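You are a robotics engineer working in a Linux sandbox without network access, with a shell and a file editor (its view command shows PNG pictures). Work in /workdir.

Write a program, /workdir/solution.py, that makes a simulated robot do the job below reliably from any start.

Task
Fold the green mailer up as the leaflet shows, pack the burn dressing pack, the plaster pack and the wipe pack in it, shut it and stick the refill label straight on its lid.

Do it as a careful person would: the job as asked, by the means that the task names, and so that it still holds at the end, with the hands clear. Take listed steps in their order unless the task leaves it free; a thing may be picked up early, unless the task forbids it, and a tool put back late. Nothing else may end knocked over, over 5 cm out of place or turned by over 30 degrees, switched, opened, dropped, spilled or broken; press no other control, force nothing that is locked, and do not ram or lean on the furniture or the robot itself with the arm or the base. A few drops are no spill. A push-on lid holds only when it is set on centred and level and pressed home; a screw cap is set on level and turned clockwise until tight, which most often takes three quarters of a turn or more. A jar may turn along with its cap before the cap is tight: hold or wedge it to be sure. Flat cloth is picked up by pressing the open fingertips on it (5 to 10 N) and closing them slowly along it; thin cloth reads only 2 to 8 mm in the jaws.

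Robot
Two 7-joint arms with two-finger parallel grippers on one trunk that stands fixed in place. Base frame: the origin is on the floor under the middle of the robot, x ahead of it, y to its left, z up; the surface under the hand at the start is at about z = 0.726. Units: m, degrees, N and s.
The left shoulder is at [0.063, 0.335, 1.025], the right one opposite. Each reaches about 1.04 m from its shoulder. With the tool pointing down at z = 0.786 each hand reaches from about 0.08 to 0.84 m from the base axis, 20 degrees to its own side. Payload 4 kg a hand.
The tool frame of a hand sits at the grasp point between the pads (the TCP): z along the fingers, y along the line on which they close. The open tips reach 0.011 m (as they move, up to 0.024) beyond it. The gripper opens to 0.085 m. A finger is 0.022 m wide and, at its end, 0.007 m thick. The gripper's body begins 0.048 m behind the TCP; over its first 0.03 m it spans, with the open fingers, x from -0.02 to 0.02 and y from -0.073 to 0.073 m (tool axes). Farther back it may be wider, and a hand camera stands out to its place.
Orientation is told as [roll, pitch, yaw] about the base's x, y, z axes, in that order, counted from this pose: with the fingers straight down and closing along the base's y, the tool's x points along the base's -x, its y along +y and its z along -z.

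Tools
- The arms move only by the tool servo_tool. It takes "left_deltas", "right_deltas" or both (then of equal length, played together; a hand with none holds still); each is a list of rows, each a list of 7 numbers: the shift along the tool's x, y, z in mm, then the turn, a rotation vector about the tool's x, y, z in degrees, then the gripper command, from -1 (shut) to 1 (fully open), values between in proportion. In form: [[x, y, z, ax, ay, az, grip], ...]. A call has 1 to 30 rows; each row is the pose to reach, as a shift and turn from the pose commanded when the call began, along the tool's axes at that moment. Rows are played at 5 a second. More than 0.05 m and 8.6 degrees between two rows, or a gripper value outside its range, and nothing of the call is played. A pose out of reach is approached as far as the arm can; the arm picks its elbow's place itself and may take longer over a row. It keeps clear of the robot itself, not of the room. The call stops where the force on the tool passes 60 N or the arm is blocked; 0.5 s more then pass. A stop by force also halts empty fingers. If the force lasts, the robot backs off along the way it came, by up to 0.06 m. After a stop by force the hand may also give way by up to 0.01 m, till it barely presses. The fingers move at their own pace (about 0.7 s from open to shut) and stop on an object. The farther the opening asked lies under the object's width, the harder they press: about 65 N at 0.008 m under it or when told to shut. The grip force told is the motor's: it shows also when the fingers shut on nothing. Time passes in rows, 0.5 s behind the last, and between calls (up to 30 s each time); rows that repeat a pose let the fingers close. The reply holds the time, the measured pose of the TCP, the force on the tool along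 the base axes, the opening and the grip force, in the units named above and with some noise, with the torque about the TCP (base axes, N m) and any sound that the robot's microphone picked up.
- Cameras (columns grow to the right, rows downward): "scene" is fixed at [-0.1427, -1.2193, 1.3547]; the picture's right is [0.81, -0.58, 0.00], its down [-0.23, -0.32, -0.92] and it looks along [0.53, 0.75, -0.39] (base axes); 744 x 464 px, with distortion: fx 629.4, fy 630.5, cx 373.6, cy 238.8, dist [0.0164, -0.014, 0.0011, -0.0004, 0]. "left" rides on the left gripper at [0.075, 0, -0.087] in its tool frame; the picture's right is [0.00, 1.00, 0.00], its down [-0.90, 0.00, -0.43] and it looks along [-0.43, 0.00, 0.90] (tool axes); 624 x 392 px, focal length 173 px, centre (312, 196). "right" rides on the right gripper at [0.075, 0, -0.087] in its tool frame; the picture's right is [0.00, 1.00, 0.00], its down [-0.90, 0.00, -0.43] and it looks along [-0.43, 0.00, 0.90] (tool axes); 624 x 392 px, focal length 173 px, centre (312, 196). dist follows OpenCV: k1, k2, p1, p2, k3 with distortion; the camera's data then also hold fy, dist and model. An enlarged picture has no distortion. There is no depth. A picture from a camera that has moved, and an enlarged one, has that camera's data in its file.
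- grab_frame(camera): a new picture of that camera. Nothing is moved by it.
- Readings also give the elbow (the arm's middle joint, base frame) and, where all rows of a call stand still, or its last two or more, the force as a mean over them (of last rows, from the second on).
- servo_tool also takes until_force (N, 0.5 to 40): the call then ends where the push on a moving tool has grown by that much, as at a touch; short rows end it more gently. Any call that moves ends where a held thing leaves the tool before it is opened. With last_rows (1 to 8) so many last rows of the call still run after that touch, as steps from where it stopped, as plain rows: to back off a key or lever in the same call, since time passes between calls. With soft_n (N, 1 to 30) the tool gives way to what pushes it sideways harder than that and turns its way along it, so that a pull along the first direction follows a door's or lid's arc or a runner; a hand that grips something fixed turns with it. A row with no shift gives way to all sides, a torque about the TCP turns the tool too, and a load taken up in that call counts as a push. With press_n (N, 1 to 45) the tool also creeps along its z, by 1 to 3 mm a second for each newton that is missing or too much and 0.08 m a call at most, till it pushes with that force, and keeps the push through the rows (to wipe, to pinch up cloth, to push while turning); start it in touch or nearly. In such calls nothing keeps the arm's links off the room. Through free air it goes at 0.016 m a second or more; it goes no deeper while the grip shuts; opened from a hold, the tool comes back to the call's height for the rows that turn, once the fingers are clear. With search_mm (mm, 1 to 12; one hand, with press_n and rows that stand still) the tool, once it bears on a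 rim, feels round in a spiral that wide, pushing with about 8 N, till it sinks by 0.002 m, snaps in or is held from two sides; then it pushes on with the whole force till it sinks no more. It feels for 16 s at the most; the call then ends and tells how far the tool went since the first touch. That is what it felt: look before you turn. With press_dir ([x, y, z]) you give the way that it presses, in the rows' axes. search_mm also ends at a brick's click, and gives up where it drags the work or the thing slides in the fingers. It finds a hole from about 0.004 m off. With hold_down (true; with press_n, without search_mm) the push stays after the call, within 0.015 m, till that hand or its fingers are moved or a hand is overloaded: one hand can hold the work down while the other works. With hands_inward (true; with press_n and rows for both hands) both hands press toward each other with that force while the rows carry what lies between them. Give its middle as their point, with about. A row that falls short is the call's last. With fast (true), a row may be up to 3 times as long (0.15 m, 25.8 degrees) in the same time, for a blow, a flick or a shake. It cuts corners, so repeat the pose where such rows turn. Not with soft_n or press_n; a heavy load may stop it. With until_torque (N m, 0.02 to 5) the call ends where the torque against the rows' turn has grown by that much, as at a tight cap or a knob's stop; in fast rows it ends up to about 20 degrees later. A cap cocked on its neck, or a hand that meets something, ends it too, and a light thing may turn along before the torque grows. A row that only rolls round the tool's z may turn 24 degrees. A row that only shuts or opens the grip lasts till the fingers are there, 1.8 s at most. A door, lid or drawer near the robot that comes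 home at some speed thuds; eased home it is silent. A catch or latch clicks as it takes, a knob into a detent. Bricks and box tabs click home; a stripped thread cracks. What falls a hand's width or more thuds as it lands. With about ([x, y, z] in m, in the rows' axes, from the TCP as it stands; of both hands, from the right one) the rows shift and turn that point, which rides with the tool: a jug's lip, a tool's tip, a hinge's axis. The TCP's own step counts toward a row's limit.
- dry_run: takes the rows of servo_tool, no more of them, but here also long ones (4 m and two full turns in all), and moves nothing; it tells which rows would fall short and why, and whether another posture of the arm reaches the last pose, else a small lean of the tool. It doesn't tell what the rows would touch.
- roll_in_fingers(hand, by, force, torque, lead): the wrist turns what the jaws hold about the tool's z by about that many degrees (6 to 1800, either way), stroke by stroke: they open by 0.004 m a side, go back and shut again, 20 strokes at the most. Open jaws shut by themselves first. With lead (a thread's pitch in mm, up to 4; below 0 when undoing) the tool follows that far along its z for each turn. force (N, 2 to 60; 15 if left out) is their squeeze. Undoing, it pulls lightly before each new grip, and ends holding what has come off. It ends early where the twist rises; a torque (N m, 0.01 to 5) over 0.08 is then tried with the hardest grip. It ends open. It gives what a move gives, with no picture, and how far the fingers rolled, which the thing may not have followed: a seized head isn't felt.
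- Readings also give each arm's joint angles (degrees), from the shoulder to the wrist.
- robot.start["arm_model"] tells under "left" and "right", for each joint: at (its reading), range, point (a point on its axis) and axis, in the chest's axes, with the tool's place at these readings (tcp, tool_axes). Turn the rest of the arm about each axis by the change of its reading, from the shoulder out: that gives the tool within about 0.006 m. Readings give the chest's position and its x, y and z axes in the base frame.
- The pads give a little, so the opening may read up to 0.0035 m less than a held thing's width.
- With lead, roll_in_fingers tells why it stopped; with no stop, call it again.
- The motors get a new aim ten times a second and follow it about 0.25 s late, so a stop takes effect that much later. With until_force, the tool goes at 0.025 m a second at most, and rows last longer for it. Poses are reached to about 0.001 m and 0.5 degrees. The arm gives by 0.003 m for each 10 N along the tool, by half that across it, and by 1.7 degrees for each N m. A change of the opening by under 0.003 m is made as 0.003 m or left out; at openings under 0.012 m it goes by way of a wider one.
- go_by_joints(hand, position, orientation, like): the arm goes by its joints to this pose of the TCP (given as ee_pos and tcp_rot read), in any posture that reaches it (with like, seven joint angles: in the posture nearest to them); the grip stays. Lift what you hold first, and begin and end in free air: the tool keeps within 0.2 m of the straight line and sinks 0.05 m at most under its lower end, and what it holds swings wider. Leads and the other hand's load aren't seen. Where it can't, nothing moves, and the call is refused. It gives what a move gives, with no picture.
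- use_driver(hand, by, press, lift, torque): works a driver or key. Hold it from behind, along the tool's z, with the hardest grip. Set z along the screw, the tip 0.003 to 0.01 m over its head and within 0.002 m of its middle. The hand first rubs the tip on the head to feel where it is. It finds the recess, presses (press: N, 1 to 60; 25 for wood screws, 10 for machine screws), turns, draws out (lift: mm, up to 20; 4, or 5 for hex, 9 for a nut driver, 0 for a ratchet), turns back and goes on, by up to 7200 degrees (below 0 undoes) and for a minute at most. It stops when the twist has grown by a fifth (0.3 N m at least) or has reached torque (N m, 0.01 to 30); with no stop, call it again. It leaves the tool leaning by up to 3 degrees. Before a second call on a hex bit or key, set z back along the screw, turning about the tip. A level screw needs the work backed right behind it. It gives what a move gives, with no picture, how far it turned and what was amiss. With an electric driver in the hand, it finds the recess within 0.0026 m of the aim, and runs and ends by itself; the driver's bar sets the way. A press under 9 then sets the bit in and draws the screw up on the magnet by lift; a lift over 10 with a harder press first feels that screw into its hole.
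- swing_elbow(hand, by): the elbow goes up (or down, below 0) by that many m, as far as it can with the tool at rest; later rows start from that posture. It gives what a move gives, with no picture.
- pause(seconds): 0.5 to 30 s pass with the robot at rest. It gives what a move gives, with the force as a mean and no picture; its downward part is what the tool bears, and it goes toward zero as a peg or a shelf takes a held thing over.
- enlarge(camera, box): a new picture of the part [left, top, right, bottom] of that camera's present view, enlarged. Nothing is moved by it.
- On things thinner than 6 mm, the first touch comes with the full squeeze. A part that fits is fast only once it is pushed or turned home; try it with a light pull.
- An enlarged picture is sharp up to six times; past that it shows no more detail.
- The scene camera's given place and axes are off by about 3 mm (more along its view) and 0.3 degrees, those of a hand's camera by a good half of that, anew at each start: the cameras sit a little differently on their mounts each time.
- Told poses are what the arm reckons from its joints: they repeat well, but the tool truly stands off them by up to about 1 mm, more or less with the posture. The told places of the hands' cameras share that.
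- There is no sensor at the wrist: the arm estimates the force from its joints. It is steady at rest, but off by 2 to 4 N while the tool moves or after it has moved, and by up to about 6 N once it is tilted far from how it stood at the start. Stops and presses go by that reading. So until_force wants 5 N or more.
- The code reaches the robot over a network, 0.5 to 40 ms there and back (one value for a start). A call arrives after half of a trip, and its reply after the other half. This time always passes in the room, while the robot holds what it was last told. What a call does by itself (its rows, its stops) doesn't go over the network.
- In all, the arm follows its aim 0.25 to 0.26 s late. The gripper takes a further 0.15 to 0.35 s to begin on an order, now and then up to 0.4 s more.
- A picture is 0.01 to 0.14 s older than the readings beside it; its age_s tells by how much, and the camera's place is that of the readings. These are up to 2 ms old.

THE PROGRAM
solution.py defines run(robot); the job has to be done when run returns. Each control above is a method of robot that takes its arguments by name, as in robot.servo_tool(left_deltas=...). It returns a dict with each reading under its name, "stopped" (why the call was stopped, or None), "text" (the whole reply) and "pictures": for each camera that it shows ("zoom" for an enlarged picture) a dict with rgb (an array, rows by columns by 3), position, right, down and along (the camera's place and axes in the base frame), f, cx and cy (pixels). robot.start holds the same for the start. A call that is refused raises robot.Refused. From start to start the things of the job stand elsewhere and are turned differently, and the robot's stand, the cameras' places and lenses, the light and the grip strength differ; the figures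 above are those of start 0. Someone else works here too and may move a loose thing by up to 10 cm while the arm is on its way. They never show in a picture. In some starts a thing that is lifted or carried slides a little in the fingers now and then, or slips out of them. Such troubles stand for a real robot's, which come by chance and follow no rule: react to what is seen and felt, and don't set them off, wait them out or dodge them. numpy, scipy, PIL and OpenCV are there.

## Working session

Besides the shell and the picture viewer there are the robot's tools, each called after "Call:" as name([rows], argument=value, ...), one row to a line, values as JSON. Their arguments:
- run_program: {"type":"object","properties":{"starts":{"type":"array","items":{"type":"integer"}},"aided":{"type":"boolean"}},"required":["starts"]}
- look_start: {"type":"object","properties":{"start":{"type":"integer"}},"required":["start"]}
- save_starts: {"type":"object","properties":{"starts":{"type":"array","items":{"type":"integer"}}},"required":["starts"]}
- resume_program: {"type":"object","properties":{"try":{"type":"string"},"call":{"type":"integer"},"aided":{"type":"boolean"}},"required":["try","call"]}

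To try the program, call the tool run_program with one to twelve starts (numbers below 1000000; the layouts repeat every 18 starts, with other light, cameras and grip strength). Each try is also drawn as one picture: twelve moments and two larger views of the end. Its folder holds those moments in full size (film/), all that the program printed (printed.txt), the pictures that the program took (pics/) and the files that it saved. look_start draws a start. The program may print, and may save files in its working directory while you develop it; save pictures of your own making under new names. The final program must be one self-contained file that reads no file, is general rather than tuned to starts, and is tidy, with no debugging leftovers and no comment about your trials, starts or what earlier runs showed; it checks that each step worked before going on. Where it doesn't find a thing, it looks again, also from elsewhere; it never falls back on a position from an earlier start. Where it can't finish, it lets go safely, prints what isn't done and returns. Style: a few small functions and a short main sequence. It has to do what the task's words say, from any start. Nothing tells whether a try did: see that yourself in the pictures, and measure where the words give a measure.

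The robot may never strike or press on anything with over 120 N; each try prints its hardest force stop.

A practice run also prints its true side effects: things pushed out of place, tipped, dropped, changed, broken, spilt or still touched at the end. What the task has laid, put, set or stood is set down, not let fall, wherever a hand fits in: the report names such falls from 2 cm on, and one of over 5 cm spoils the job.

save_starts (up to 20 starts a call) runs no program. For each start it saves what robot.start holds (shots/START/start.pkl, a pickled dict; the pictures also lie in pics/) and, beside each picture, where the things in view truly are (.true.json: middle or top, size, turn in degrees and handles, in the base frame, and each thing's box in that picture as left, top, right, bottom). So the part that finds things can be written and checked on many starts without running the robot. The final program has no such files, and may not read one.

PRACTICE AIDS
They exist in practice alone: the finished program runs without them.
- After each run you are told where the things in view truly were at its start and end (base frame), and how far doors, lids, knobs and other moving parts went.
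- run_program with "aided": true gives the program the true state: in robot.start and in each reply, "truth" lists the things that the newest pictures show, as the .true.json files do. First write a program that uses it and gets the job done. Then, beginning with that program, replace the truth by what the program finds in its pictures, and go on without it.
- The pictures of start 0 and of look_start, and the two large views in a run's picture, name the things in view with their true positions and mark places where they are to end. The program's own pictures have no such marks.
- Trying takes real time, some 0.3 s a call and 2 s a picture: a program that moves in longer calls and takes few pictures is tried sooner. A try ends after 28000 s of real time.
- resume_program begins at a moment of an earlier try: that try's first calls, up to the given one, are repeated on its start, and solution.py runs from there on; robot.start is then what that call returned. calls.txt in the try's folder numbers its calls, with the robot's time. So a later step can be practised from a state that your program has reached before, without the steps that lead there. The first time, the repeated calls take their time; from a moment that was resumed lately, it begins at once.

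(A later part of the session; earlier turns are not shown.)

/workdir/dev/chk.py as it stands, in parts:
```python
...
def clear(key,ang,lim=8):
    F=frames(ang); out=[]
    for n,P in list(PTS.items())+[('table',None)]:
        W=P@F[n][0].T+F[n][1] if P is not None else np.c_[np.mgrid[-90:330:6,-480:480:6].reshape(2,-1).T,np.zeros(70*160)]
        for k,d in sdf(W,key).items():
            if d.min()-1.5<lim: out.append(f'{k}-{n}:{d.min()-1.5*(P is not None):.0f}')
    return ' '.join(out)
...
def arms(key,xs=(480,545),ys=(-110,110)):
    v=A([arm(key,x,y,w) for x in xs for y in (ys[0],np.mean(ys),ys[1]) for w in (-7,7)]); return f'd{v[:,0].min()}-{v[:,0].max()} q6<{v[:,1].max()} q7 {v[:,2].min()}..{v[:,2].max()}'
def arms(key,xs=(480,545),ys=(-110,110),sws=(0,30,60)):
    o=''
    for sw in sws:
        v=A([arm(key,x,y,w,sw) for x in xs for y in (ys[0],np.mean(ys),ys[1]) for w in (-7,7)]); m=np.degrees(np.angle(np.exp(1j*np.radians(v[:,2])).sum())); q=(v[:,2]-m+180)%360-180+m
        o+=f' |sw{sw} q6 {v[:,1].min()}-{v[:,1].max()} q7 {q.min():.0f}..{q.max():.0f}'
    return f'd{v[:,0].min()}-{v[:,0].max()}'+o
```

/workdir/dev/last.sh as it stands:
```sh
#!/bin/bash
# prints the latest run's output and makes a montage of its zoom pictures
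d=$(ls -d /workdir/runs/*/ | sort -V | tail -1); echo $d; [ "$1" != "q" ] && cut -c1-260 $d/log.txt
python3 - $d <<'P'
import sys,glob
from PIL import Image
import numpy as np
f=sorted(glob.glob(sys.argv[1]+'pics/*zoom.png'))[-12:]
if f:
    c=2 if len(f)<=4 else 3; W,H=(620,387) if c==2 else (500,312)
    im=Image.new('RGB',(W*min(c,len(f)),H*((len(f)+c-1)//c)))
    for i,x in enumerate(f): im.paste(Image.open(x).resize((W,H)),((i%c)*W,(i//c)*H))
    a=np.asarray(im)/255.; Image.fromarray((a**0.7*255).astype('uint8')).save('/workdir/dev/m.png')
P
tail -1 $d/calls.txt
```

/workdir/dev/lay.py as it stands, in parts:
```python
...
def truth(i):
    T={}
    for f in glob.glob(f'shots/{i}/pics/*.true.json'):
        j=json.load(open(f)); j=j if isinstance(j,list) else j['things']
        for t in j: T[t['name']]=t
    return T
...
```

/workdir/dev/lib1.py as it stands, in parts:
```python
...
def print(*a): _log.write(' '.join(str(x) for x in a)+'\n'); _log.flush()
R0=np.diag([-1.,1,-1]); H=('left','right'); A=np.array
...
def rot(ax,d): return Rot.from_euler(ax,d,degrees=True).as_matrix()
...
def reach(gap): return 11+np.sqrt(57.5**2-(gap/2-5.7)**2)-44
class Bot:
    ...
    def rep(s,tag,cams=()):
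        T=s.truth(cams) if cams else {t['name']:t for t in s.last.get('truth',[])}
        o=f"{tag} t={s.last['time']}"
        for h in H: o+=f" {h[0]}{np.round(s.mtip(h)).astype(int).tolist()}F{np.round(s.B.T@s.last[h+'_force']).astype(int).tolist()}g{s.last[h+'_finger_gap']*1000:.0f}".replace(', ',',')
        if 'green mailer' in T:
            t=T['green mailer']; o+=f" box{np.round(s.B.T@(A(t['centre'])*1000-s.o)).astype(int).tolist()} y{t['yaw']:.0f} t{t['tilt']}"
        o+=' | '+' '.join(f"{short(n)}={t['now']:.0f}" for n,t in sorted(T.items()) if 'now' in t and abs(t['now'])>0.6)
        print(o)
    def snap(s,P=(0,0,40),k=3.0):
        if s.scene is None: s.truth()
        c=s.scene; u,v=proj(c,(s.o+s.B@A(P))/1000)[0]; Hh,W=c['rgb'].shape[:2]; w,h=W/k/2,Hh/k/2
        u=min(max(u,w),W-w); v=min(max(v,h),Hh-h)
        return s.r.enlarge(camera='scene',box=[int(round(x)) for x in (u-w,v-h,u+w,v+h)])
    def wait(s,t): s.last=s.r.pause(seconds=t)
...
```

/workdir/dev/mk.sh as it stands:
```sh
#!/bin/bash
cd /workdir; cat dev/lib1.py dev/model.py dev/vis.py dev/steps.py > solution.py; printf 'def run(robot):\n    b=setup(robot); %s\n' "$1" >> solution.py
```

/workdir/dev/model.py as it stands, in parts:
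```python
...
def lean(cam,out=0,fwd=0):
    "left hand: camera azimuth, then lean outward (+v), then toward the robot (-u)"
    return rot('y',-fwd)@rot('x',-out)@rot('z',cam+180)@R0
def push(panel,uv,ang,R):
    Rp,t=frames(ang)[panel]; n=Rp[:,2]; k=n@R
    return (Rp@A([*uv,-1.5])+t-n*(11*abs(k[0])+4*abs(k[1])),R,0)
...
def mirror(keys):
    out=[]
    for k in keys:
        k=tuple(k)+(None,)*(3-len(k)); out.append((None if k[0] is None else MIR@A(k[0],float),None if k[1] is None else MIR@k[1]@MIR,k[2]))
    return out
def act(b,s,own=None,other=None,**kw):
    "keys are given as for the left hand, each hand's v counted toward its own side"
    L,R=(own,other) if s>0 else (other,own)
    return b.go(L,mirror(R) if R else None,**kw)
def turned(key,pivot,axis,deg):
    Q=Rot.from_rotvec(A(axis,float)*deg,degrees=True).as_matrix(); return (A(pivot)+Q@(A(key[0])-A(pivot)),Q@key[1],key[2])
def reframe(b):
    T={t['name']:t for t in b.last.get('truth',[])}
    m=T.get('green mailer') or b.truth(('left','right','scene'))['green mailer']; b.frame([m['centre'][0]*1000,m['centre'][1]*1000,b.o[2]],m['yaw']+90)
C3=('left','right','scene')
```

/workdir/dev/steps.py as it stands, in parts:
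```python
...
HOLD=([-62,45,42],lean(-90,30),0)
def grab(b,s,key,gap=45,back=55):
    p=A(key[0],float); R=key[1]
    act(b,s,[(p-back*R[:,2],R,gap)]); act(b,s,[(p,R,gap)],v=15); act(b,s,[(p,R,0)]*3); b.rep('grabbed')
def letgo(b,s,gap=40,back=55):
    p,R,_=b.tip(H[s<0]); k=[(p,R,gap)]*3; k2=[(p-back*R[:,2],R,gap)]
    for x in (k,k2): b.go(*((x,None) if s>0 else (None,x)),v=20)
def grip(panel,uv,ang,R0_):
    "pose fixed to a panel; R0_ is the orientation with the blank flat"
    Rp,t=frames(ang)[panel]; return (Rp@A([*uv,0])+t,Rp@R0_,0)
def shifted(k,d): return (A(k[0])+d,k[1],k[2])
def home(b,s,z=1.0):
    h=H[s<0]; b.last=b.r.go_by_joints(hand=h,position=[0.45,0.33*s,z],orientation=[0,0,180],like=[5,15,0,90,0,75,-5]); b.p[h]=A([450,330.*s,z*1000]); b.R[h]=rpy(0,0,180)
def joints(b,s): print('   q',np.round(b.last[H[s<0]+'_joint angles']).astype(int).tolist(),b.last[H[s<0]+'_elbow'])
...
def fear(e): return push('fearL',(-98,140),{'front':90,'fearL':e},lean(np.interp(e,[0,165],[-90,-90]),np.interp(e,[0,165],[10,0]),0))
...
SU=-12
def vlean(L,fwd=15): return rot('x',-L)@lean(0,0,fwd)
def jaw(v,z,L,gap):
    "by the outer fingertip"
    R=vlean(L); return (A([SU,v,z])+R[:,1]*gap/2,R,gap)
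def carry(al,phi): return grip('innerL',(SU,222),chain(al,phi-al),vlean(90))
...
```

View /workdir/dev/leaf.png

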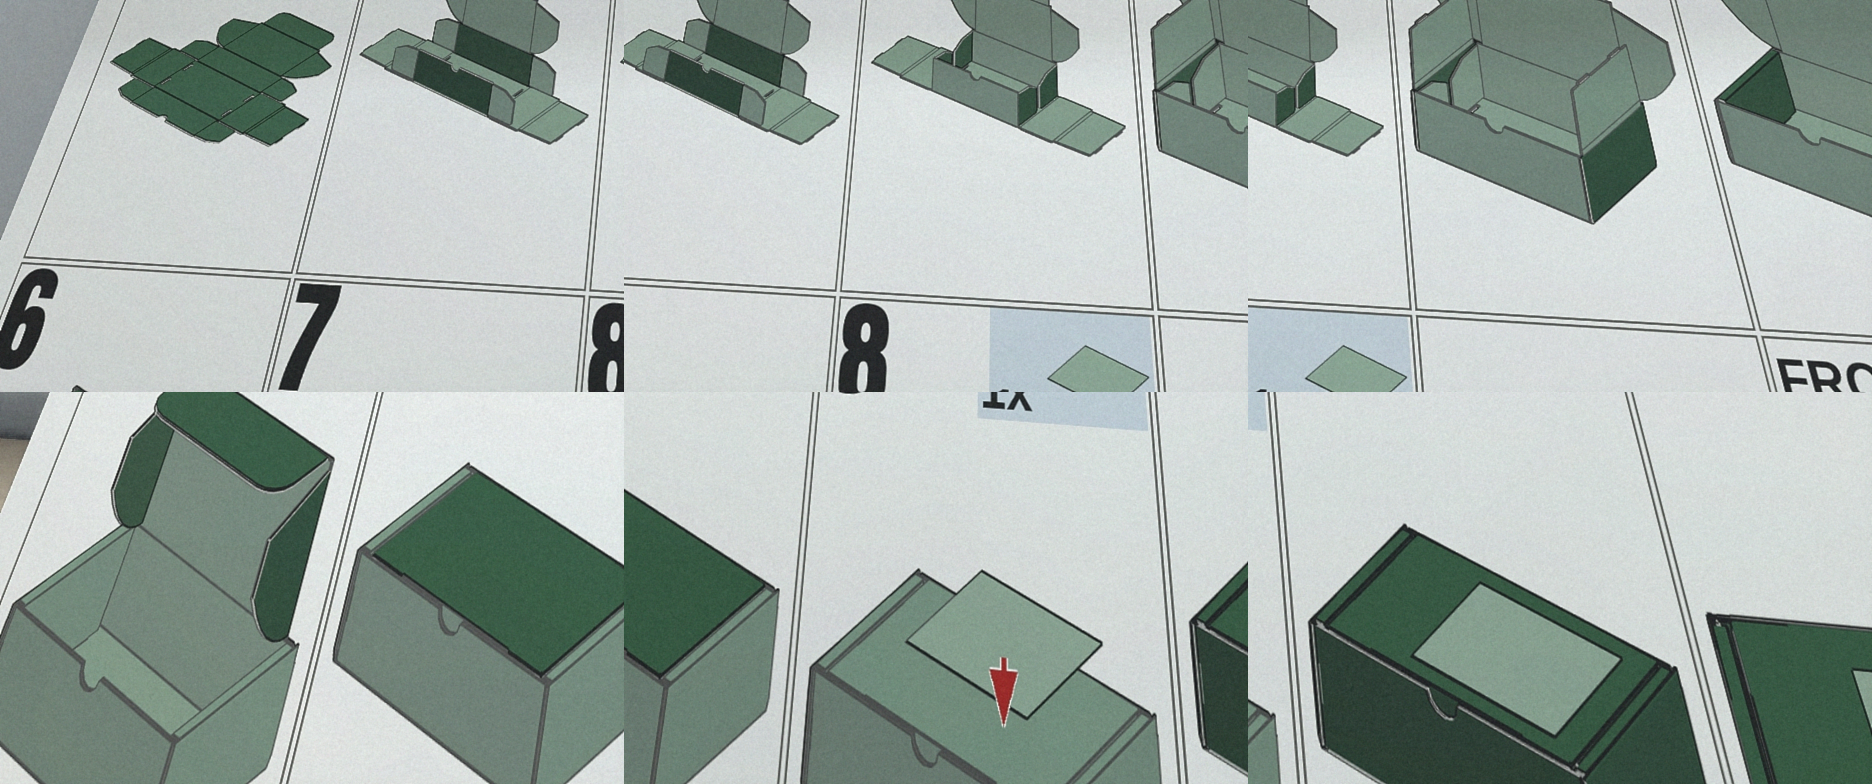

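```bash
cd /workdir && python3 -c "
import json,pickle
j=json.load(open('shots/0/pics/000_scene.true.json'))
j=j if isinstance(j,list) else j['things']
for t in j: print(t)
S=pickle.load(open('shots/0/start.pkl','rb'))
print(S.keys()); print(S['arm_model'])
" | cut -c1-2600 | grep -v "'green mailer left" 
```

```text
{'name': 'green mailer', 'centre': [0.608, -0.09, 0.727], 'size': [0.196, 0.123, 0.003], 'yaw': -118.0, 'tilt': 0, 'foot_top_z': [0.725, 0.728], 'box': [324, 243, 385, 282]}
{'name': 'burn dressing pack', 'centre': [0.599, -0.557, 0.737], 'size': [0.096, 0.052, 0.016], 'yaw': 122.0, 'tilt': 0, 'foot_top_z': [0.729, 0.745], 'box': [465, 331, 524, 364]}
{'name': 'green mailer inside', 'top': [0.611, -0.092, 0.728], 'size': [0.152, 0.096], 'yaw': -118.0}
{'name': 'plaster pack', 'centre': [0.67, -0.513, 0.737], 'size': [0.088, 0.05, 0.016], 'yaw': 120.0, 'tilt': 0, 'foot_top_z': [0.729, 0.745], 'box': [478, 310, 530, 339]}
{'name': 'wipe pack', 'centre': [0.527, -0.602, 0.737], 'size': [0.082, 0.054, 0.016], 'yaw': 124.0, 'tilt': 0, 'foot_top_z': [0.729, 0.745], 'box': [456, 356, 511, 391]}
{'name': 'refill label', 'centre': [0.563, 0.205, 0.8], 'size': [0.102, 0.092, 0.0], 'yaw': -102.0, 'tilt': 0, 'foot_top_z': [0.8, 0.801], 'box': [254, 194, 297, 211]}
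{'name': 'green mailer front wall', 'centre': [0.523, -0.045, 0.727], 'moves': 'turns', 'axis': [0.47, 0.88, 0.0], 'pivot': [0.553, -0.061, 0.727], 'now': 0.0, 'shut_open': [90.0, 0.0], 'box': [296, 247, 330, 284]}
{'name': 'green mailer right front ear', 'centre': [0.467, -0.154, 0.727], 'handles': [[0.46, -0.175, 0.727]], 'moves': 'turns', 'axis': [-0.88, 0.47, 0.0], 'pivot': [0.478, -0.129, 0.727], 'now': -0.0, 'shut_open': [90.0, 0.0], 'box': [299, 281, 330, 296]}
{'name': 'green mailer right inner wall', 'centre': [0.511, -0.274, 0.727], 'handles': [[0.498, -0.297, 0.727]], 'moves': 'turns', 'axis': [-0.88, 0.47, 0.0], 'pivot': [0.526, -0.244, 0.727], 'now': 0.0, 'shut_open': [90.0, 0.0], 'box': [334, 294, 393, 315]}
{'name': 'refill tray', 'centre': [0.599, -0.557, 0.732], 'size': [0.156, 0.29, 0.014], 'yaw': 122.0, 'tilt': 0, 'foot_top_z': [0.725, 0.739], 'box': [431, 303, 550, 408]}
{'name': 'green mailer right wall top', 'centre': [0.528, -0.241, 0.727], 'moves': 'turns', 'axis': [-0.88, 0.47, 0.0], 'pivot': [0.53, -0.238, 0.727], 'now': 0.0, 'shut_open': [90.0, 0.0], 'box': [334, 293, 389, 298]}
{'name': 'green mailer right outer wall', 'centre': [0.546, -0.208, 0.727], 'moves': 'turns', 'axis': [-0.88, 0.47, 0.0], 'pivot': [0.562, -0.177, 0.727], 'now': 0.0, 'shut_open': [90.0, 0.0], 'box': [330, 278, 391, 298]}
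{'name': 'label feeder', 'centre': [0.599, 0.197, 0.763], 'size': [0.12, 0.118, 0.075], 'yaw': -102.0, 'tilt': 0, 'foot_top_z': [0.725, 0.8], 'box': [266, 192, 318, 236]}
{'name': 'green mailer right back ear', 'centre': [0.634, -0.242, 0.727], 'handles': [[0.621, -0.26, 0.727]], 'moves': 'turns', 'axis': [-0.88, 0.47, 0.0], 'pivot': [0.649, -0.219, 0.727], 'now': 0.0, 'shut_open': [90.0, 0.0], 'box': [386, 275, 416, 290]}
dict_keys(['stopped', 'text', 'time', 'left_ee_pos', 'left_tcp_rot', 'left_force', 'left_ft_torque', 'left_finger_gap', 'left_grasp_force', 'left_joint angles', 'left_elbow', 'right_ee_pos', 'right_tcp_rot', 'right_force', 'right_ft_torque', 'right_finger_gap', 'right_grasp_force', 'right_joint angles', 'right_elbow', 'chest position', 'chest axes', 'pictures', 'arm_model'])
{'left': {'at': [31.03, 23.34, -23.66, 80.07, 9.33, 78.5, 125.2], 'range': [[-175.0, 175.0], [-126.0, 126.0], [-175.0, 175.0], [2.0, 145.0], [-175.0, 175.0], [-117.0, 117.0], [-175.0, 175.0]], 'point': [[0.06, 0.33, -0.1284], [0.0628, 0.3346, 0.0], [0.1375, 0.2971, 0.1932], [0.2039, 0.2503, 0.3873], [0.3165, 0.0796, 0.3468], [0.3762, -0.0054, 0.3257], [0.3761, -0.0055, 0.1583]], 'axis': [[0.0, 0.0, -1.0], [0.5155, 0.8569, 0.0], [0.3395, -0.2043, 0.9182], [0.7879, 0.5949, -0.159], [0.5646, -0.801, -0.1992], [0.8174, 0.5761, -0.0001], [0.0, -0.0003, -1.0]], 'slides': [False, False, False, False, False, False, False], 'tcp': [0.3761, -0.0055, 0.0162], 'tool_axes': [[-1.0, 0.0004, 0.0], [0.0004, 1.0, -0.0003], [0.0, -0.0003, -1.0]]}, 'right': {'at': [35.53, 23.82, 75.48, 88.35, -23.02, 85.7, -139.55], 'range': [[-175.0, 175.0], [-126.0, 126.0], [-175.0, 175.0], [2.0, 145.0], [-175.0, 175.0], [-117.0, 117.0], [-175.0, 175.0]], 'point': [[0.06, -0.33, -0.1284], [0.0631, -0.3344, 0.0], [0.136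, -0.2902, 0.1925], [0.2088, -0.2362, 0.3824], [0.3705, -0.3666, 0.3643], [0.451, -0.435, 0.3564], [0.451, -0.435, 0.1889]], 'axis': [[0.0, 0.0, 1.0], [-0.5812, 0.8138, 0.0], [-0.3286, -0.2347, -0.9148], [0.5749, 0.7188, -0.3909], [-0.7585, 0.6474, 0.0749], [0.6492, 0.7606, -0.001], [0.0006, 0.0008, 1.0]], 'slides': [False, False, False, False, False, False, False], 'tcp': [0.4509, -0.4352, 0.0469], 'tool_axes': [[-1.0, 0.0005, 0.0006], [0.0005, 1.0, -0.0008], [-0.0006, -0.0008, -1.0]]}}
```

```bash
cd /workdir && python3 dev/t1.py | cut -c1-100; python3 - <<'P'
exec(open('dev/lay.py').read().split("if __name__")[0])
for i in range(18):
    T=truth(i); f=lambda n:(np.round(A(T[n]['centre'][:2])*1000).astype(int).tolist(),T[n]['yaw']) if n in T else None
    print(i,f('green mailer'),f('label feeder'),f('refill label'),f('refill tray'))
P
```

```text
0 [ 500. -135.   -6.] 20 [4, 24, 24, 30, 53]
1 [522.  11.  -5.] 48 [20, 26, 28, 43, 48, 72, 84, 68, 49, 33, 36, 48]
2 [520. -72.  -5.] 17 [4, 16, 28, 32, 28]
3 [498. -29.  -7.] 15 [30, 30, 54, 50]
4 [ 502. -111.   -6.] 26 [4, 16, 4, 22, 53, 41, 28]
5 [506. -27.   5.] 21 [16, 24, 28, 32, 48, 52]
6 [507.  42.  -1.] 17 [5, 28, 28, 36, 32]
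7 [499.  -4.   4.] 21 [4, 17, 17, 16, 0, 0]
8 [517. 112.   4.] 18 [4, 26, 25, 28, 25]
9 [498. -51.   1.] 16 [20, 28, 28, 48]
10 [510. -57.  -3.] 17 [20, 25, 24, 25, 20]
11 [514.  -2.  -5.] 17 [12, 28, 30, 55, 54]
12 [530.   2.  -2.] 21 [12, 28, 32, 64, 86, 76]
13 [501.  79.   6.] 19 [16, 24, 25, 28, 30]
14 [488. 200.   4.] 41 [4, 26, 25, 56, 36, 44, 25, 28, 25, 68, 75]
15 [499.   1.  -1.] 18 [24, 24, 55, 88, 94]
16 [480.  -1.  -4.] 18 [16, 24, 46, 53, 76]
17 [492. -42.  -0.] 17 [4, 8, 34, 50, 65]
0 ([608, -90], -118.0) ([599, 197], -102.0) ([563, 205], -102.0) ([599, -557], 122.0)
1 ([690, -58], 60.0) None ([673, 366], -69.0) None
2 ([595, -80], -104.0) None ([690, 258], -111.0) ([626, -524], -140.0)
3 ([562, -14], -120.0) None ([587, 291], -61.0) ([502, -464], -5.0)
4 ([589, -164], -32.0) ([610, 210], -115.0) ([577, 225], -115.0) ([578, -557], -73.0)
5 ([598, 13], -53.0) ([507, 322], -77.0) ([471, 314], -77.0) ([643, -429], 110.0)
6 ([567, 4], -95.0) None ([540, 365], -94.0) ([612, -397], -113.0)
7 ([558, 82], -71.0) ([637, 384], -109.0) ([602, 397], -109.0) None
8 ([581, 34], -69.0) ([652, 391], -83.0) ([615, 386], -83.0) None
9 ([557, -24], -107.0) None ([522, 287], -80.0) ([566, -413], -85.0)
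10 ([582, -61], -82.0) None ([614, 280], -115.0) ([589, -516], 109.0)
11 ([584, -21], -121.0) ([628, 337], -111.0) ([593, 350], -111.0) ([500, -445], 167.0)
12 ([617, 78], -88.0) None ([638, 397], -102.0) ([692, -373], 144.0)
13 ([588, 103], -81.0) ([499, 411], -78.0) ([463, 404], -78.0) ([665, -332], -10.0)
14 ([652, 229], 149.0) ([633, 534], -70.0) ([598, 521], -70.0) None
15 ([586, 61], -126.0) None ([631, 395], -122.0) ([710, -402], -177.0)
16 ([563, -19], -107.0) None ([631, 305], -94.0) ([689, -461], 179.0)
17 ([570, -16], -117.0) ([636, 297], -87.0) ([599, 295], -87.0) None
```

View /workdir/dev/m.png

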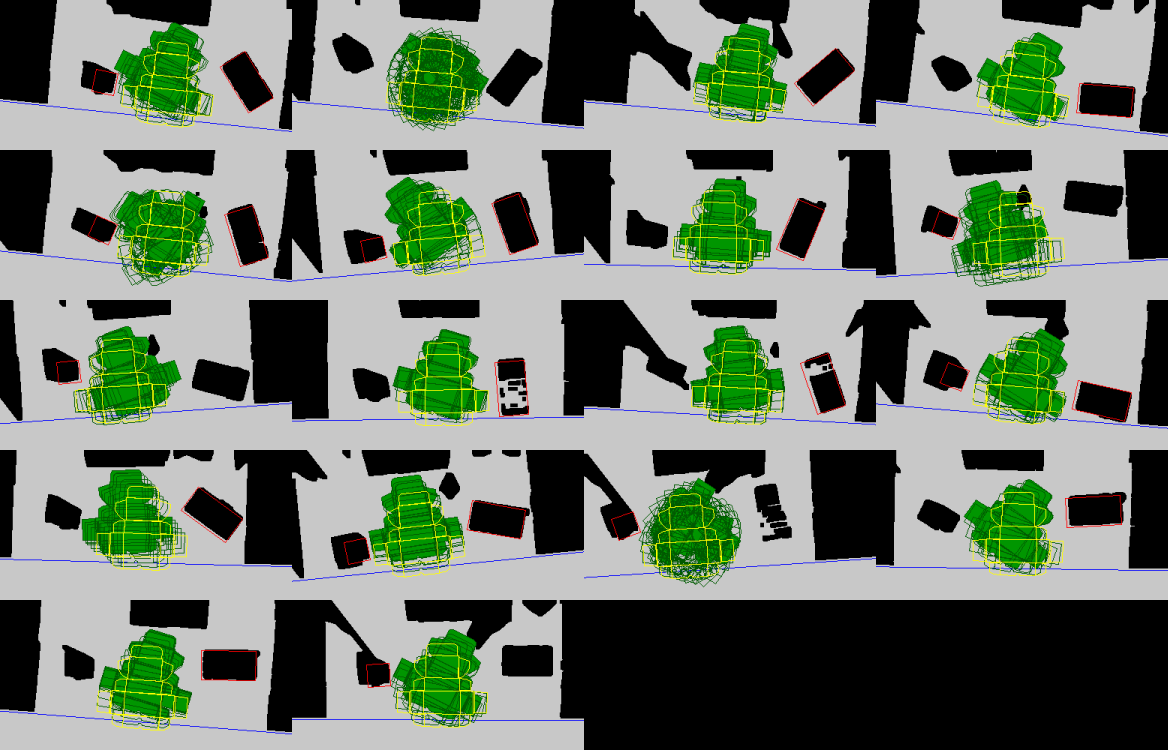

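```bash
cd /workdir && cat >> dev/steps.py <<'E'
def jump(b,s,key,like):
    h=H[s<0]; p,R,g=key if s>0 else mirror([key])[0]; R=b.B@R; P=b.o+b.B@A(p,float)-R[:,2]*reach(b.g[h])
    b.last=b.r.go_by_joints(hand=h,position=(P/1000).tolist(),orientation=Rot.from_matrix(R@R0).as_euler('xyz',degrees=True).tolist(),like=like); b.p[h]=P; b.R[h]=R
def back(b,s=-1,roll=15,yaw=22,du=70,top=150):
    grab(b,-s,HOLD)
    G=lambda a,e=0:grip('bearL',(104,126),{'back':a,'bearL':e},rot('y',90)@lean(-90,56))
    def shown(k,f,fy): return shifted(turned(turned(k,(0,-200,0),(1,0,0),roll*f),(0,0,0),(0,0,1),yaw*fy),[du*(1-fy),0,0])
    act(b,s,None,mirror([shown(mirror([HOLD])[0],1,1)]),w=3); b.rep('rolled',C3)
    k=shown(G(0),1,1); jump(b,s,shifted(k,-k[1][:,2]*60+[0,0,60]),[-2,70,10,65,105,-99,-133]); joints(b,s)
    grab(b,s,k,gap=35,back=50); joints(b,s)
    letgo(b,-s); act(b,-s,[([-60,230,130],lean(-90,35),0)])
    K=lambda a,e=0:shown(G(a,e),np.clip(1-a/55,0,1),np.clip(1.4-a/70,0,1))
    for aa in ((10,20,30,40,50,60,70,80,90),(100,110,120,130,137),(144,top)):
        act(b,s,[K(a,np.interp(a,[120,150],[0,-35])) for a in aa],w=5); b.rep(f'back{aa[-1]}',C3); joints(b,s)
    b.snap(); b.wait(10); act(b,s,[K(a,e) for a,e in ((140,-20),(130,0),(120,10),(110,5),(100,0),(92,0))],w=5); letgo(b,s); b.rep('back done',C3); reframe(b)
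    act(b,s,[([40,230,150],lean(-90,40),0)]); joints(b,s); home(b,s)
E
dev/mk.sh 'back(b)'
```

```text
(no output)
```

Call:
resume_program(try="019_start12", call=21, aided=true)

```text
start 12: the program ran to its end; ended at 127 s after 39 calls; force stops 0; side effects: none; picture: runs/026_start12/film.png
truly, at the start (base frame, m): green mailer middle [0.617, 0.078, 0.726], turned -88.0 degrees; burn dressing pack middle [0.692, -0.373, 0.737], turned 144.0 degrees; green mailer inside top [0.621, 0.078, 0.728], turned -88.0 degrees; plaster pack middle [0.741, -0.306, 0.737], turned 142.0 degrees; wipe pack middle [0.642, -0.442, 0.737], turned 146.0 degrees; refill label middle [0.638, 0.397, 0.8], turned -102.0 degrees; green mailer right inner wall middle [0.624, -0.13, 0.726], turned to 0.0 degrees (shut 90.0, open 0.0); green mailer right front ear middle [0.527, -0.047, 0.726], turned to -0.0 degrees (shut 90.0, open 0.0); green mailer right wall top middle [0.623, -0.092, 0.726], turned to 0.0 degrees (shut 90.0, open 0.0); green mailer left front ear middle [0.519, 0.198, 0.726], turned to -0.0 degrees (shut 90.0, open 0.0); green mailer front wall middle [0.522, 0.075, 0.726], turned to 0.0 degrees (shut 90.0, open 0.0); green mailer right outer wall middle [0.621, -0.055, 0.726], turned to 0.0 degrees (shut 90.0, open 0.0); refill tray middle [0.692, -0.373, 0.732], turned 144.0 degrees; green mailer left outer wall middle [0.613, 0.211, 0.726], turned to 0.0 degrees (shut 90.0, open 0.0); green mailer left wall top middle [0.612, 0.249, 0.726], turned to 0.0 degrees (shut 90.0, open 0.0); green mailer left inner wall middle [0.611, 0.286, 0.726], turned to 0.0 degrees (shut 90.0, open 0.0)
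truly, at the end (base frame, m): green mailer middle [0.604, 0.062, 0.726], turned -94.0 degrees; burn dressing pack middle [0.692, -0.373, 0.737], turned 144.0 degrees; green mailer inside top [0.608, 0.061, 0.728], turned -94.0 degrees; plaster pack middle [0.741, -0.306, 0.737], turned 142.0 degrees; wipe pack middle [0.642, -0.442, 0.737], turned 146.0 degrees; refill label middle [0.638, 0.397, 0.8], turned -102.0 degrees; green mailer left front ear middle [0.545, 0.189, 0.759], turned to 0.8 degrees (shut 90.0, open 0.0); green mailer left inner wall middle [0.62, 0.269, 0.728], turned to 1.0 degrees (shut 90.0, open 0.0); green mailer left wall top middle [0.617, 0.232, 0.726], turned to 0.9 degrees (shut 90.0, open 0.0); green mailer left outer wall middle [0.614, 0.194, 0.726], turned to -0.0 degrees (shut 90.0, open 0.0); green mailer left lid wing middle [0.679, 0.169, 0.856], turned to 1.3 degrees (shut 90.0, open 0.0); label feeder middle [0.674, 0.389, 0.762], turned -102.0 degrees; green mailer left back ear middle [0.683, 0.178, 0.759], turned to -14.4 degrees (shut 90.0, open 0.0); green mailer front wall middle [0.535, 0.067, 0.76], turned to 76.8 degrees (shut 90.0, open 0.0); green mailer lid middle [0.671, 0.057, 0.855], turned to -0.2 degrees (shut 90.0, open 0.0); green mailer tuck flap middle [0.675, 0.056, 0.946], turned to 0.0 degrees (shut 90.0, open 0.0)
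truly, parts that move: green mailer right inner wall turns from 90 (shut) to 0 (open) degrees: 0 at the start, 0 to 0 on the way, 0 at the end; green mailer right front ear turns from 90 (shut) to 0 (open) degrees: -0 at the start, -0 to -0 on the way, 0 at the end; green mailer right wall top turns from 90 (shut) to 0 (open) degrees: 0 at the start, 0 to 1.2 on the way, 1.2 at the end; green mailer left front ear turns from 90 (shut) to 0 (open) degrees: -0 at the start, -0 to 0.8 on the way, 0.8 at the end; green mailer front wall turns from 90 (shut) to 0 (open) degrees: 0 at the start, 0 to 89.8 on the way, 76.8 at the end; green mailer right outer wall turns from 90 (shut) to 0 (open) degrees: 0 at the start, 0 to 0.7 on the way, 0.5 at the end; green mailer left outer wall turns from 90 (shut) to 0 (open) degrees: 0 at the start, 0 to 2.3 on the way, -0 at the end; green mailer left wall top turns from 90 (shut) to 0 (open) degrees: 0 at the start, 0 to 5.2 on the way, 0.9 at the end
```

```bash
cd /workdir && dev/last.sh
```

```text
/workdir/runs/026_start12/
grabbed t=62.8 l[-62,45,42]F[-1,0,-1]g3 r[-36,-216,149]F[2,0,2]g0 box[1, 1, 2] y-90 t0 | F=90
rolled t=65.1 l[-34,79,80]F[-1,2,0]g3 r[-36,-216,149]F[2,0,2]g0 box[3, 7, 48] y-112 t15 | F=87 liw=5 low=2 lwt=5
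   q [-7, 71, 12, 62, 108, -106, -139] [0.454, -0.3829, 1.163]
grabbed t=85.5 l[-34,80,80]F[-1,2,1]g3 r[53,-144,85]F[2,1,3]g3 box[4, 7, 52] y-112 t15 | F=90 low=2 lwt=3
   q [-2, 76, 11, 65, 105, -99, -133] [0.4688, -0.3511, 1.123]
back90 t=95.3 l[-60,230,130]F[-1,1,0]g0 r[118,-129,45]F[0,-1,2]g3 box[67, 3, 2] y-96 t0 | B=89 F=77 lfe=1 rbe=-4
   q [3, 66, 9, 75, 106, -70, -43] [0.4438, -0.3159, 1.1971]
back137 t=98.7 l[-60,230,130]F[-2,1,0]g0 r[108,-124,39]F[2,0,3]g3 box[67, 0, 2] y-89 t0 | B=136 F=77 lfe=1 llw=1 rbe=-19
   q [3, 60, 4, 92, 94, -55, 22] [0.424, -0.317, 1.235]
back150 t=100.3 l[-60,230,130]F[-2,1,0]g0 r[104,-121,43]F[3,-1,10]g3 box[67, -1, 4] y-89 t2 | B=147 F=77 lfe=1 llw=1 rbe=-34
   q [8, 55, 6, 95, 96, -47, 35] [0.402, -0.2871, 1.266]
back done t=117.7 l[-60,230,130]F[-2,1,0]g0 r[117,-173,75]F[1,0,2]g40 box[68, 4, 2] y-94 t0 | B=88 lfe=1 liw=1 rbe=-7 rwt=1
   q [3, 46, 16, 81, 124, -70, -57] [0.3661, -0.32, 1.3139]
60 126.7 s go_by_joints
```

```bash
cd /workdir && cat >> dev/steps.py <<'E'
def bear(e): return push('bearL',(82,140),{'back':np.interp(e,[0,30,90,165],[88,92,86,80]),'bearL':e},lean(np.interp(e,[0,30,140],[0,0,80]),np.interp(e,[0,55,165],[45,45,5]),np.interp(e,[0,50,165],[-10,5,24])))
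def ears(b,s,t=2):
    act(b,s,[shifted(fear(0),[-25,0,70]),shifted(fear(0),[-25,0,0])]); joints(b,s)
    act(b,s,[fear(e) for e in range(0,166,15)],v=12); b.rep('fear',C3); joints(b,s); b.wait(t)
    act(b,s,[fear(e) for e in (150,120,90,70)]+[shifted(fear(70),[0,10,70])],v=15)
    act(b,s,[shifted(bear(0),[0,70,50]),shifted(bear(0),[35,45,10]),shifted(bear(0),[35,0,0])]); b.rep('behind',C3); joints(b,s)
    act(b,s,[bear(e) for e in range(0,91,15)],v=12); b.rep('bear90',C3); joints(b,s)
    act(b,s,[bear(e) for e in range(105,166,15)],v=12); b.rep('bear',C3); joints(b,s); b.snap(); b.wait(t)
    act(b,s,[bear(e) for e in (150,120,90,70)]+[shifted(bear(70),[-20,60,60])],v=15); b.rep('ears done',C3); b.snap()
E
python3 - <<'P'
exec(open('/workdir/dev/chk.py').read()); exec(open('/workdir/dev/steps.py').read())
for e in range(0,166,30): print(e,clear(bear(e),{'front':90,'back':np.interp(e,[0,30,90,165],[88,92,86,80]),'bearL':e,'fearL':95}))
for out,f in ((45,-10),(60,-20),(55,-25)):
  for a in (80,95):
    k=push('back',(115,84),{'back':a},lean(0,out,f)); print(out,f,a,clear(k,{'front':90,'back':a,'bearL':90,'fearL':95}),arms(k,(560,610),(-200,135),(0,30)))
P
dev/mk.sh 'grab(b,1,HOLD); ears(b,-1); side(b,-1)'
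```

```text
0 pad-bearL:0 link-bearL:3
30 pad-bearL:0
60 pad-bearL:1
90 pad-bearL:1
120 pad-fearL:6 link-fearL:-3 pad-bearL:-0
150 link-fearL:-1 pad-bearL:-0
45 -10 80 pad-back:-0 pad-lid:1 link-lid:-0 pad-bearL:-0 pad-wingL:-0 link-wingL:-7 body-wingL:-18 d583-747 |sw0 q6 52-92 q7 -29..14 |sw30 q6 39-88 q7 -12..14
45 -10 95 pad-back:0 pad-lid:4 pad-bearL:2 pad-wingL:5 link-wingL:4 body-wingL:-7 d570-734 |sw0 q6 50-89 q7 -31..12 |sw30 q6 37-84 q7 -13..14
60 -20 80 pad-back:0 pad-lid:4 pad-bearL:1 pad-wingL:4 link-wingL:-1 body-wingL:-2 d598-760 |sw0 q6 62-111 q7 -27..15 |sw30 q6 46-111 q7 -13..15
60 -20 95 pad-back:0 pad-lid:6 pad-bearL:1 pad-wingL:7 link-wingL:8 body-wingL:7 d584-746 |sw0 q6 61-107 q7 -29..15 |sw30 q6 44-104 q7 -15..15
55 -25 80 pad-back:0 pad-lid:5 pad-bearL:1 pad-wingL:5 link-wingL:4 body-wingL:-2 d619-782 |sw0 q6 65-113 q7 -18..21 |sw30 q6 52-113 q7 -4..21
55 -25 95 pad-back:0 pad-lid:6 pad-bearL:1 pad-wingL:7 d605-767 |sw0 q6 64-114 q7 -20..21 |sw30 q6 50-114 q7 -5..21
```

Call:
resume_program(try="026_start12", call=60, aided=true)

```text
start 12: the program ran to its end; ended at 199 s after 88 calls; force stops 0; side effects: refill front is still touched; refill right inner is still touched; picture: runs/027_start12/film.png
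truly, at the start (base frame, m): green mailer middle [0.617, 0.078, 0.726], turned -88.0 degrees; burn dressing pack middle [0.692, -0.373, 0.737], turned 144.0 degrees; green mailer inside top [0.621, 0.078, 0.728], turned -88.0 degrees; plaster pack middle [0.741, -0.306, 0.737], turned 142.0 degrees; wipe pack middle [0.642, -0.442, 0.737], turned 146.0 degrees; refill label middle [0.638, 0.397, 0.8], turned -102.0 degrees; green mailer right inner wall middle [0.624, -0.13, 0.726], turned to 0.0 degrees (shut 90.0, open 0.0); green mailer right front ear middle [0.527, -0.047, 0.726], turned to -0.0 degrees (shut 90.0, open 0.0); green mailer right wall top middle [0.623, -0.092, 0.726], turned to 0.0 degrees (shut 90.0, open 0.0); green mailer left front ear middle [0.519, 0.198, 0.726], turned to -0.0 degrees (shut 90.0, open 0.0); green mailer front wall middle [0.522, 0.075, 0.726], turned to 0.0 degrees (shut 90.0, open 0.0); green mailer right outer wall middle [0.621, -0.055, 0.726], turned to 0.0 degrees (shut 90.0, open 0.0); refill tray middle [0.692, -0.373, 0.732], turned 144.0 degrees; green mailer left outer wall middle [0.613, 0.211, 0.726], turned to 0.0 degrees (shut 90.0, open 0.0); green mailer left wall top middle [0.612, 0.249, 0.726], turned to 0.0 degrees (shut 90.0, open 0.0); green mailer left inner wall middle [0.611, 0.286, 0.726], turned to 0.0 degrees (shut 90.0, open 0.0)
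truly, at the end (base frame, m): green mailer middle [0.605, 0.067, 0.726], turned -94.0 degrees; burn dressing pack middle [0.692, -0.373, 0.737], turned 144.0 degrees; green mailer inside top [0.609, 0.067, 0.728], turned -94.0 degrees; plaster pack middle [0.741, -0.306, 0.737], turned 142.0 degrees; wipe pack middle [0.642, -0.442, 0.737], turned 146.0 degrees; refill label middle [0.638, 0.397, 0.8], turned -102.0 degrees; green mailer right inner wall middle [0.598, -0.04, 0.803], turned to 72.0 degrees (shut 90.0, open 0.0); green mailer front wall middle [0.544, 0.071, 0.761], turned to 90.0 degrees (shut 90.0, open 0.0); green mailer left front ear middle [0.553, 0.193, 0.76], turned to 0.8 degrees (shut 90.0, open 0.0); green mailer right wall top middle [0.596, -0.071, 0.786], turned to 30.9 degrees (shut 90.0, open 0.0); green mailer right front ear middle [0.565, -0.025, 0.76], turned to 90.8 degrees (shut 90.0, open 0.0); green mailer right outer wall middle [0.597, -0.051, 0.755], turned to 55.1 degrees (shut 90.0, open 0.0); green mailer right back ear middle [0.64, -0.032, 0.765], turned to 86.6 degrees (shut 90.0, open 0.0); green mailer left outer wall middle [0.614, 0.2, 0.727], turned to 0.3 degrees (shut 90.0, open 0.0); green mailer right lid wing middle [0.686, -0.052, 0.853], turned to 0.0 degrees (shut 90.0, open 0.0); green mailer back wall middle [0.674, 0.062, 0.76], turned to 78.2 degrees (shut 90.0, open 0.0)
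truly, parts that move: green mailer right inner wall turns from 90 (shut) to 0 (open) degrees: 0 at the start, 0 to 119.5 on the way, 72 at the end; green mailer right front ear turns from 90 (shut) to 0 (open) degrees: -0 at the start, -0 to 172 on the way, 90.8 at the end; green mailer right wall top turns from 90 (shut) to 0 (open) degrees: 0 at the start, 0 to 60.9 on the way, 30.9 at the end; green mailer left front ear turns from 90 (shut) to 0 (open) degrees: -0 at the start, -0 to 0.9 on the way, 0.8 at the end; green mailer front wall turns from 90 (shut) to 0 (open) degrees: 0 at the start, 0 to 90.1 on the way, 90 at the end; green mailer right outer wall turns from 90 (shut) to 0 (open) degrees: 0 at the start, -0.2 to 90.8 on the way, 55.1 at the end; green mailer left outer wall turns from 90 (shut) to 0 (open) degrees: 0 at the start, 0 to 2.3 on the way, 0.3 at the end; green mailer left wall top turns from 90 (shut) to 0 (open) degrees: 0 at the start, 0 to 5.2 on the way, 1.2 at the end
```

```bash
cd /workdir && dev/last.sh
```

```text
/workdir/runs/027_start12/
grabbed t=131.5 l[-62,45,42]F[0,-1,3]g3 r[-126,-402,251]F[1,0,0]g0 box[1, 4, 2] y-94 t0 | B=85 F=90 lbe=-14 lfe=1 liw=1 llw=1 lwt=1
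   q [11, 45, -21, 98, 11, 34, 51] [0.3511, -0.279, 1.324]
fear t=139.2 l[-63,45,42]F[-1,1,4]g3 r[-42,-54,37]F[3,-2,0]g0 box[0, 4, 2] y-94 t0 | B=82 F=90 lfe=1 lwt=1 rbe=-7 rfe=172 rwt=1
   q [27, 56, -15, 69, 15, 57, 42] [0.3701, -0.176, 1.264]
behind t=148.6 l[-62,45,42]F[-1,1,2]g3 r[111,-140,22]F[1,-1,3]g0 box[1, 5, 2] y-94 t0 | B=82 F=90 lfe=1 lwt=1 rbe=-7 rwt=1
   q [-6, 75, -18, 49, -31, 66, 7] [0.4622, -0.378, 1.138]
bear90 t=152.3 l[-62,46,42]F[-1,1,4]g3 r[19,-105,25]F[3,-3,1]g0 box[1, 5, 2] y-94 t0 | B=84 F=90 lfe=1 rbe=85 rfe=97 rwt=1
   q [3, 53, -16, 96, -50, 21, -9] [0.393, -0.3178, 1.282]
bear t=155.0 l[-62,46,42]F[-1,1,3]g3 r[48,-52,25]F[0,-2,3]g0 box[1, 5, 2] y-94 t0 | B=74 F=90 lfe=1 rbe=161 rfe=97 rwt=1
   q [56, 58, 39, 85, -45, 28, -84] [0.265, -0.0369, 1.2461]
ears done t=161.1 l[-62,46,42]F[-1,0,3]g3 r[3,-181,83]F[2,0,1]g0 box[1, 5, 2] y-94 t0 | B=74 F=90 lfe=1 rbe=89 rfe=77 rwt=1
rolled t=162.6 l[-61,58,73]F[-2,0,1]g3 r[-13,-259,150]F[-1,1,2]g40 box[1, 9, 36] y-94 t12 | B=74 F=86 lbe=-13 lfe=1 liw=4 low=2 lwt=5 rfe=77 rwt=1
grabbed t=166.0 l[-62,57,73]F[-2,0,1]g3 r[-12,-212,88]F[2,1,3]g3 box[1, 9, 42] y-94 t12 | B=74 F=90 lbe=-13 lfe=1 low=2 lwt=2 rfe=77
   q [-55, 91, -61, 104, -30, 24, 48] [0.2971, -0.678, 1.0219]
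a98 t=171.0 l[-62,46,42]F[-1,1,1]g3 r[-12,-86,130]F[-1,-6,12]g3 box[1, 5, 2] y-94 t0 | B=74 F=90 lfe=1 rbe=91 rfe=99 riw=1 row=91 rwt=5
rest t=179.8 l[-62,46,42]F[-2,0,1]g3 r[-23,-185,139]F[0,-1,1]g40 box[1, 5, 2] y-94 t0 | B=74 F=90 lbe=-12 lfe=1 lwt=1 rfe=97 riw=1 row=48 rwt=1
   q [-50, 82, -53, 106, -41, 19, 58] [0.324, -0.651, 1.0889]
touch t=184.9 l[-62,46,42]F[0,2,3]g3 r[-12,-111,66]F[2,0,3]g64 box[2, 5, 2] y-94 t0 | B=74 F=90 lfe=1 rbe=90 rfe=97 riw=1 row=90 rwt=2
L45 t=187.9 l[-62,47,42]F[-1,3,3]g3 r[-13,-78,61]F[-1,-2,6]g65 box[2, 6, 2] y-94 t0 | B=75 F=90 lbe=-12 lfe=1 lwt=1 rbe=100 rfe=105 riw=22 row=91 rwt=61
L25 t=190.1 l[-62,45,42]F[1,1,1]g3 r[-12,-75,46]F[2,-1,5]g52 box[2, 4, 2] y-94 t0 | B=75 F=90 lfe=1 rbe=95 rfe=97 riw=73 row=90 rwt=46
L12 t=192.2 l[-62,45,42]F[1,-2,2]g3 r[-12,-80,43]F[0,1,10]g35 box[2, 4, 2] y-94 t0 | B=75 F=90 lfe=1 rbe=89 rfe=97 riw=106 row=89 rwt=34
L0 t=194.4 l[-62,44,42]F[0,-4,3]g3 r[-12,-86,39]F[1,9,14]g23 box[1, 3, 2] y-94 t0 | B=76 F=90 lfe=1 rbe=90 rfe=93 riw=119 row=90 rwt=38
squeezed t=196.0 l[-62,44,42]F[0,-4,2]g3 r[-12,-89,38]F[-2,4,15]g17 box[1, 3, 2] y-94 t0 | B=77 F=90 lfe=1 rbe=90 rfe=91 riw=119 row=90 rwt=47
released t=199.0 l[-62,46,42]F[-1,1,2]g3 r[-31,-95,95]F[1,2,1]g40 box[1, 5, 2] y-94 t0 | B=78 F=90 lfe=1 rbe=87 rfe=91 riw=72 row=55 rwt=31
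148 199.1 s enlarge
```

```bash
cd /workdir && cat >> dev/steps.py <<'E'
def nudge(b,s):
    R=lean(-90,50)
    act(b,s,[([20,230,260],R,0),([150,140,250],),([150,60,195],)]); joints(b,s); act(b,s,[([45,60,203],)],v=10); b.rep('nudged',C3)
    act(b,s,[([75,60,203],)],v=4); act(b,s,[([75,140,250],),([0,230,230],)]); b.rep('after',C3)
def raise_side(b,s,pivot=200,roll=12):
    act(b,s,[([SU,260,150],vlean(60),40)],[turned(HOLD,(0,pivot,0),(-1,0,0),roll)]); b.rep('rolled',C3)
    up=lambda k,f:turned(k,(0,-pivot,0),(1,0,0),roll*f)
    grab(b,s,up(carry(0,0),1),gap=40,back=35); joints(b,s)
    fs=(.25,.5,.75,1)
    act(b,s,[up(carry(35*f,40*f),1-f) for f in fs],[turned(HOLD,(0,pivot,0),(-1,0,0),roll*(1-f)) for f in fs],w=5)
    act(b,s,[carry(a,min(a+5,95)) for a in (45,55,65,75,85,92,96)],w=5); b.rep('a98',C3); b.wait(4)
    act(b,s,[carry(a,a) for a in (85,75,65,58)],w=5); letgo(b,s,40,40); b.rep('rest',C3)
def roll_in(b,s):
    act(b,s,[jaw(240,110,65,64),jaw(240,20,66,64)]); joints(b,s)
    act(b,s,[jaw(190,22,66,64),jaw(150,36,66,64),jaw(125,37,66,64)],v=12); b.rep('touch',C3)
    for kk in (((101,37,62,64),(100,36,45,64)),((100,35,35,60),(100,34,25,52)),((100,33,18,43),(100,32,12,34)),((100,30,5,21),(100,28,0,10))):
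        act(b,s,[jaw(*k) for k in kk],v=5,w=3); b.rep(f'L{kk[-1][2]}',C3)
    act(b,s,[jaw(98.5,28,0,7)]*4); b.rep('squeezed',C3)
    letgo(b,s,40,70); b.rep('released',C3); b.snap()
E
dev/mk.sh 'nudge(b,-1); roll_in(b,-1)'; grep -n "179.8\|180\.\|179\." runs/027_start12/calls.txt
```

```text
109:109 179.8 s servo_tool
110:110 179.8 s grab_frame
111:111 179.9 s grab_frame
112:112 179.9 s grab_frame
```

Call:
resume_program(try="027_start12", call=109, aided=true)

```text
start 12: the program ran to its end; ended at 214 s after 44 calls; force stops 0; side effects: refill front is still touched; picture: runs/028_start12/film.png
truly, at the start (base frame, m): green mailer middle [0.617, 0.078, 0.726], turned -88.0 degrees; burn dressing pack middle [0.692, -0.373, 0.737], turned 144.0 degrees; green mailer inside top [0.621, 0.078, 0.728], turned -88.0 degrees; plaster pack middle [0.741, -0.306, 0.737], turned 142.0 degrees; wipe pack middle [0.642, -0.442, 0.737], turned 146.0 degrees; refill label middle [0.638, 0.397, 0.8], turned -102.0 degrees; green mailer right inner wall middle [0.624, -0.13, 0.726], turned to 0.0 degrees (shut 90.0, open 0.0); green mailer right front ear middle [0.527, -0.047, 0.726], turned to -0.0 degrees (shut 90.0, open 0.0); green mailer right wall top middle [0.623, -0.092, 0.726], turned to 0.0 degrees (shut 90.0, open 0.0); green mailer left front ear middle [0.519, 0.198, 0.726], turned to -0.0 degrees (shut 90.0, open 0.0); green mailer front wall middle [0.522, 0.075, 0.726], turned to 0.0 degrees (shut 90.0, open 0.0); green mailer right outer wall middle [0.621, -0.055, 0.726], turned to 0.0 degrees (shut 90.0, open 0.0); refill tray middle [0.692, -0.373, 0.732], turned 144.0 degrees; green mailer left outer wall middle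 [0.613, 0.211, 0.726], turned to 0.0 degrees (shut 90.0, open 0.0); green mailer left wall top middle [0.612, 0.249, 0.726], turned to 0.0 degrees (shut 90.0, open 0.0); green mailer left inner wall middle [0.611, 0.286, 0.726], turned to 0.0 degrees (shut 90.0, open 0.0)
truly, at the end (base frame, m): green mailer middle [0.607, 0.062, 0.726], turned -94.0 degrees; burn dressing pack middle [0.692, -0.373, 0.737], turned 144.0 degrees; green mailer inside top [0.611, 0.062, 0.728], turned -94.0 degrees; plaster pack middle [0.741, -0.306, 0.737], turned 142.0 degrees; wipe pack middle [0.642, -0.442, 0.737], turned 146.0 degrees; refill label middle [0.638, 0.397, 0.8], turned -102.0 degrees; green mailer front wall middle [0.546, 0.066, 0.761], turned to 90.1 degrees (shut 90.0, open 0.0); green mailer left front ear middle [0.555, 0.188, 0.76], turned to 0.8 degrees (shut 90.0, open 0.0); green mailer right front ear middle [0.567, -0.03, 0.76], turned to 91.1 degrees (shut 90.0, open 0.0); green mailer right lid wing middle [0.663, -0.055, 0.856], turned to 0.0 degrees (shut 90.0, open 0.0); green mailer right back ear middle [0.636, -0.035, 0.76], turned to 89.4 degrees (shut 90.0, open 0.0); green mailer left outer wall middle [0.617, 0.195, 0.727], turned to 0.5 degrees (shut 90.0, open 0.0); green mailer right outer wall middle [0.598, -0.071, 0.727], turned to 0.4 degrees (shut 90.0, open 0.0); green mailer lid middle [0.671, 0.057, 0.855], turned to 1.5 degrees (shut 90.0, open 0.0); green mailer back wall middle [0.67, 0.058, 0.761], turned to 88.3 degrees (shut 90.0, open 0.0); green mailer right wall top middle [0.596, -0.109, 0.727], turned to 0.6 degrees (shut 90.0, open 0.0)
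truly, parts that move: green mailer right inner wall turns from 90 (shut) to 0 (open) degrees: 0 at the start, -0.1 to 0 on the way, -0.1 at the end; green mailer right front ear turns from 90 (shut) to 0 (open) degrees: -0 at the start, -0 to 172 on the way, 91.1 at the end; green mailer right wall top turns from 90 (shut) to 0 (open) degrees: 0 at the start, 0 to 1.1 on the way, 0.6 at the end; green mailer left front ear turns from 90 (shut) to 0 (open) degrees: -0 at the start, -0 to 0.8 on the way, 0.8 at the end; green mailer front wall turns from 90 (shut) to 0 (open) degrees: 0 at the start, 0 to 92.1 on the way, 90.1 at the end; green mailer right outer wall turns from 90 (shut) to 0 (open) degrees: 0 at the start, 0 to 0.6 on the way, 0.4 at the end; green mailer left outer wall turns from 90 (shut) to 0 (open) degrees: 0 at the start, 0 to 1.4 on the way, 0.5 at the end; green mailer left wall top turns from 90 (shut) to 0 (open) degrees: 0 at the start, 0 to 0.9 on the way, 0.8 at the end
```

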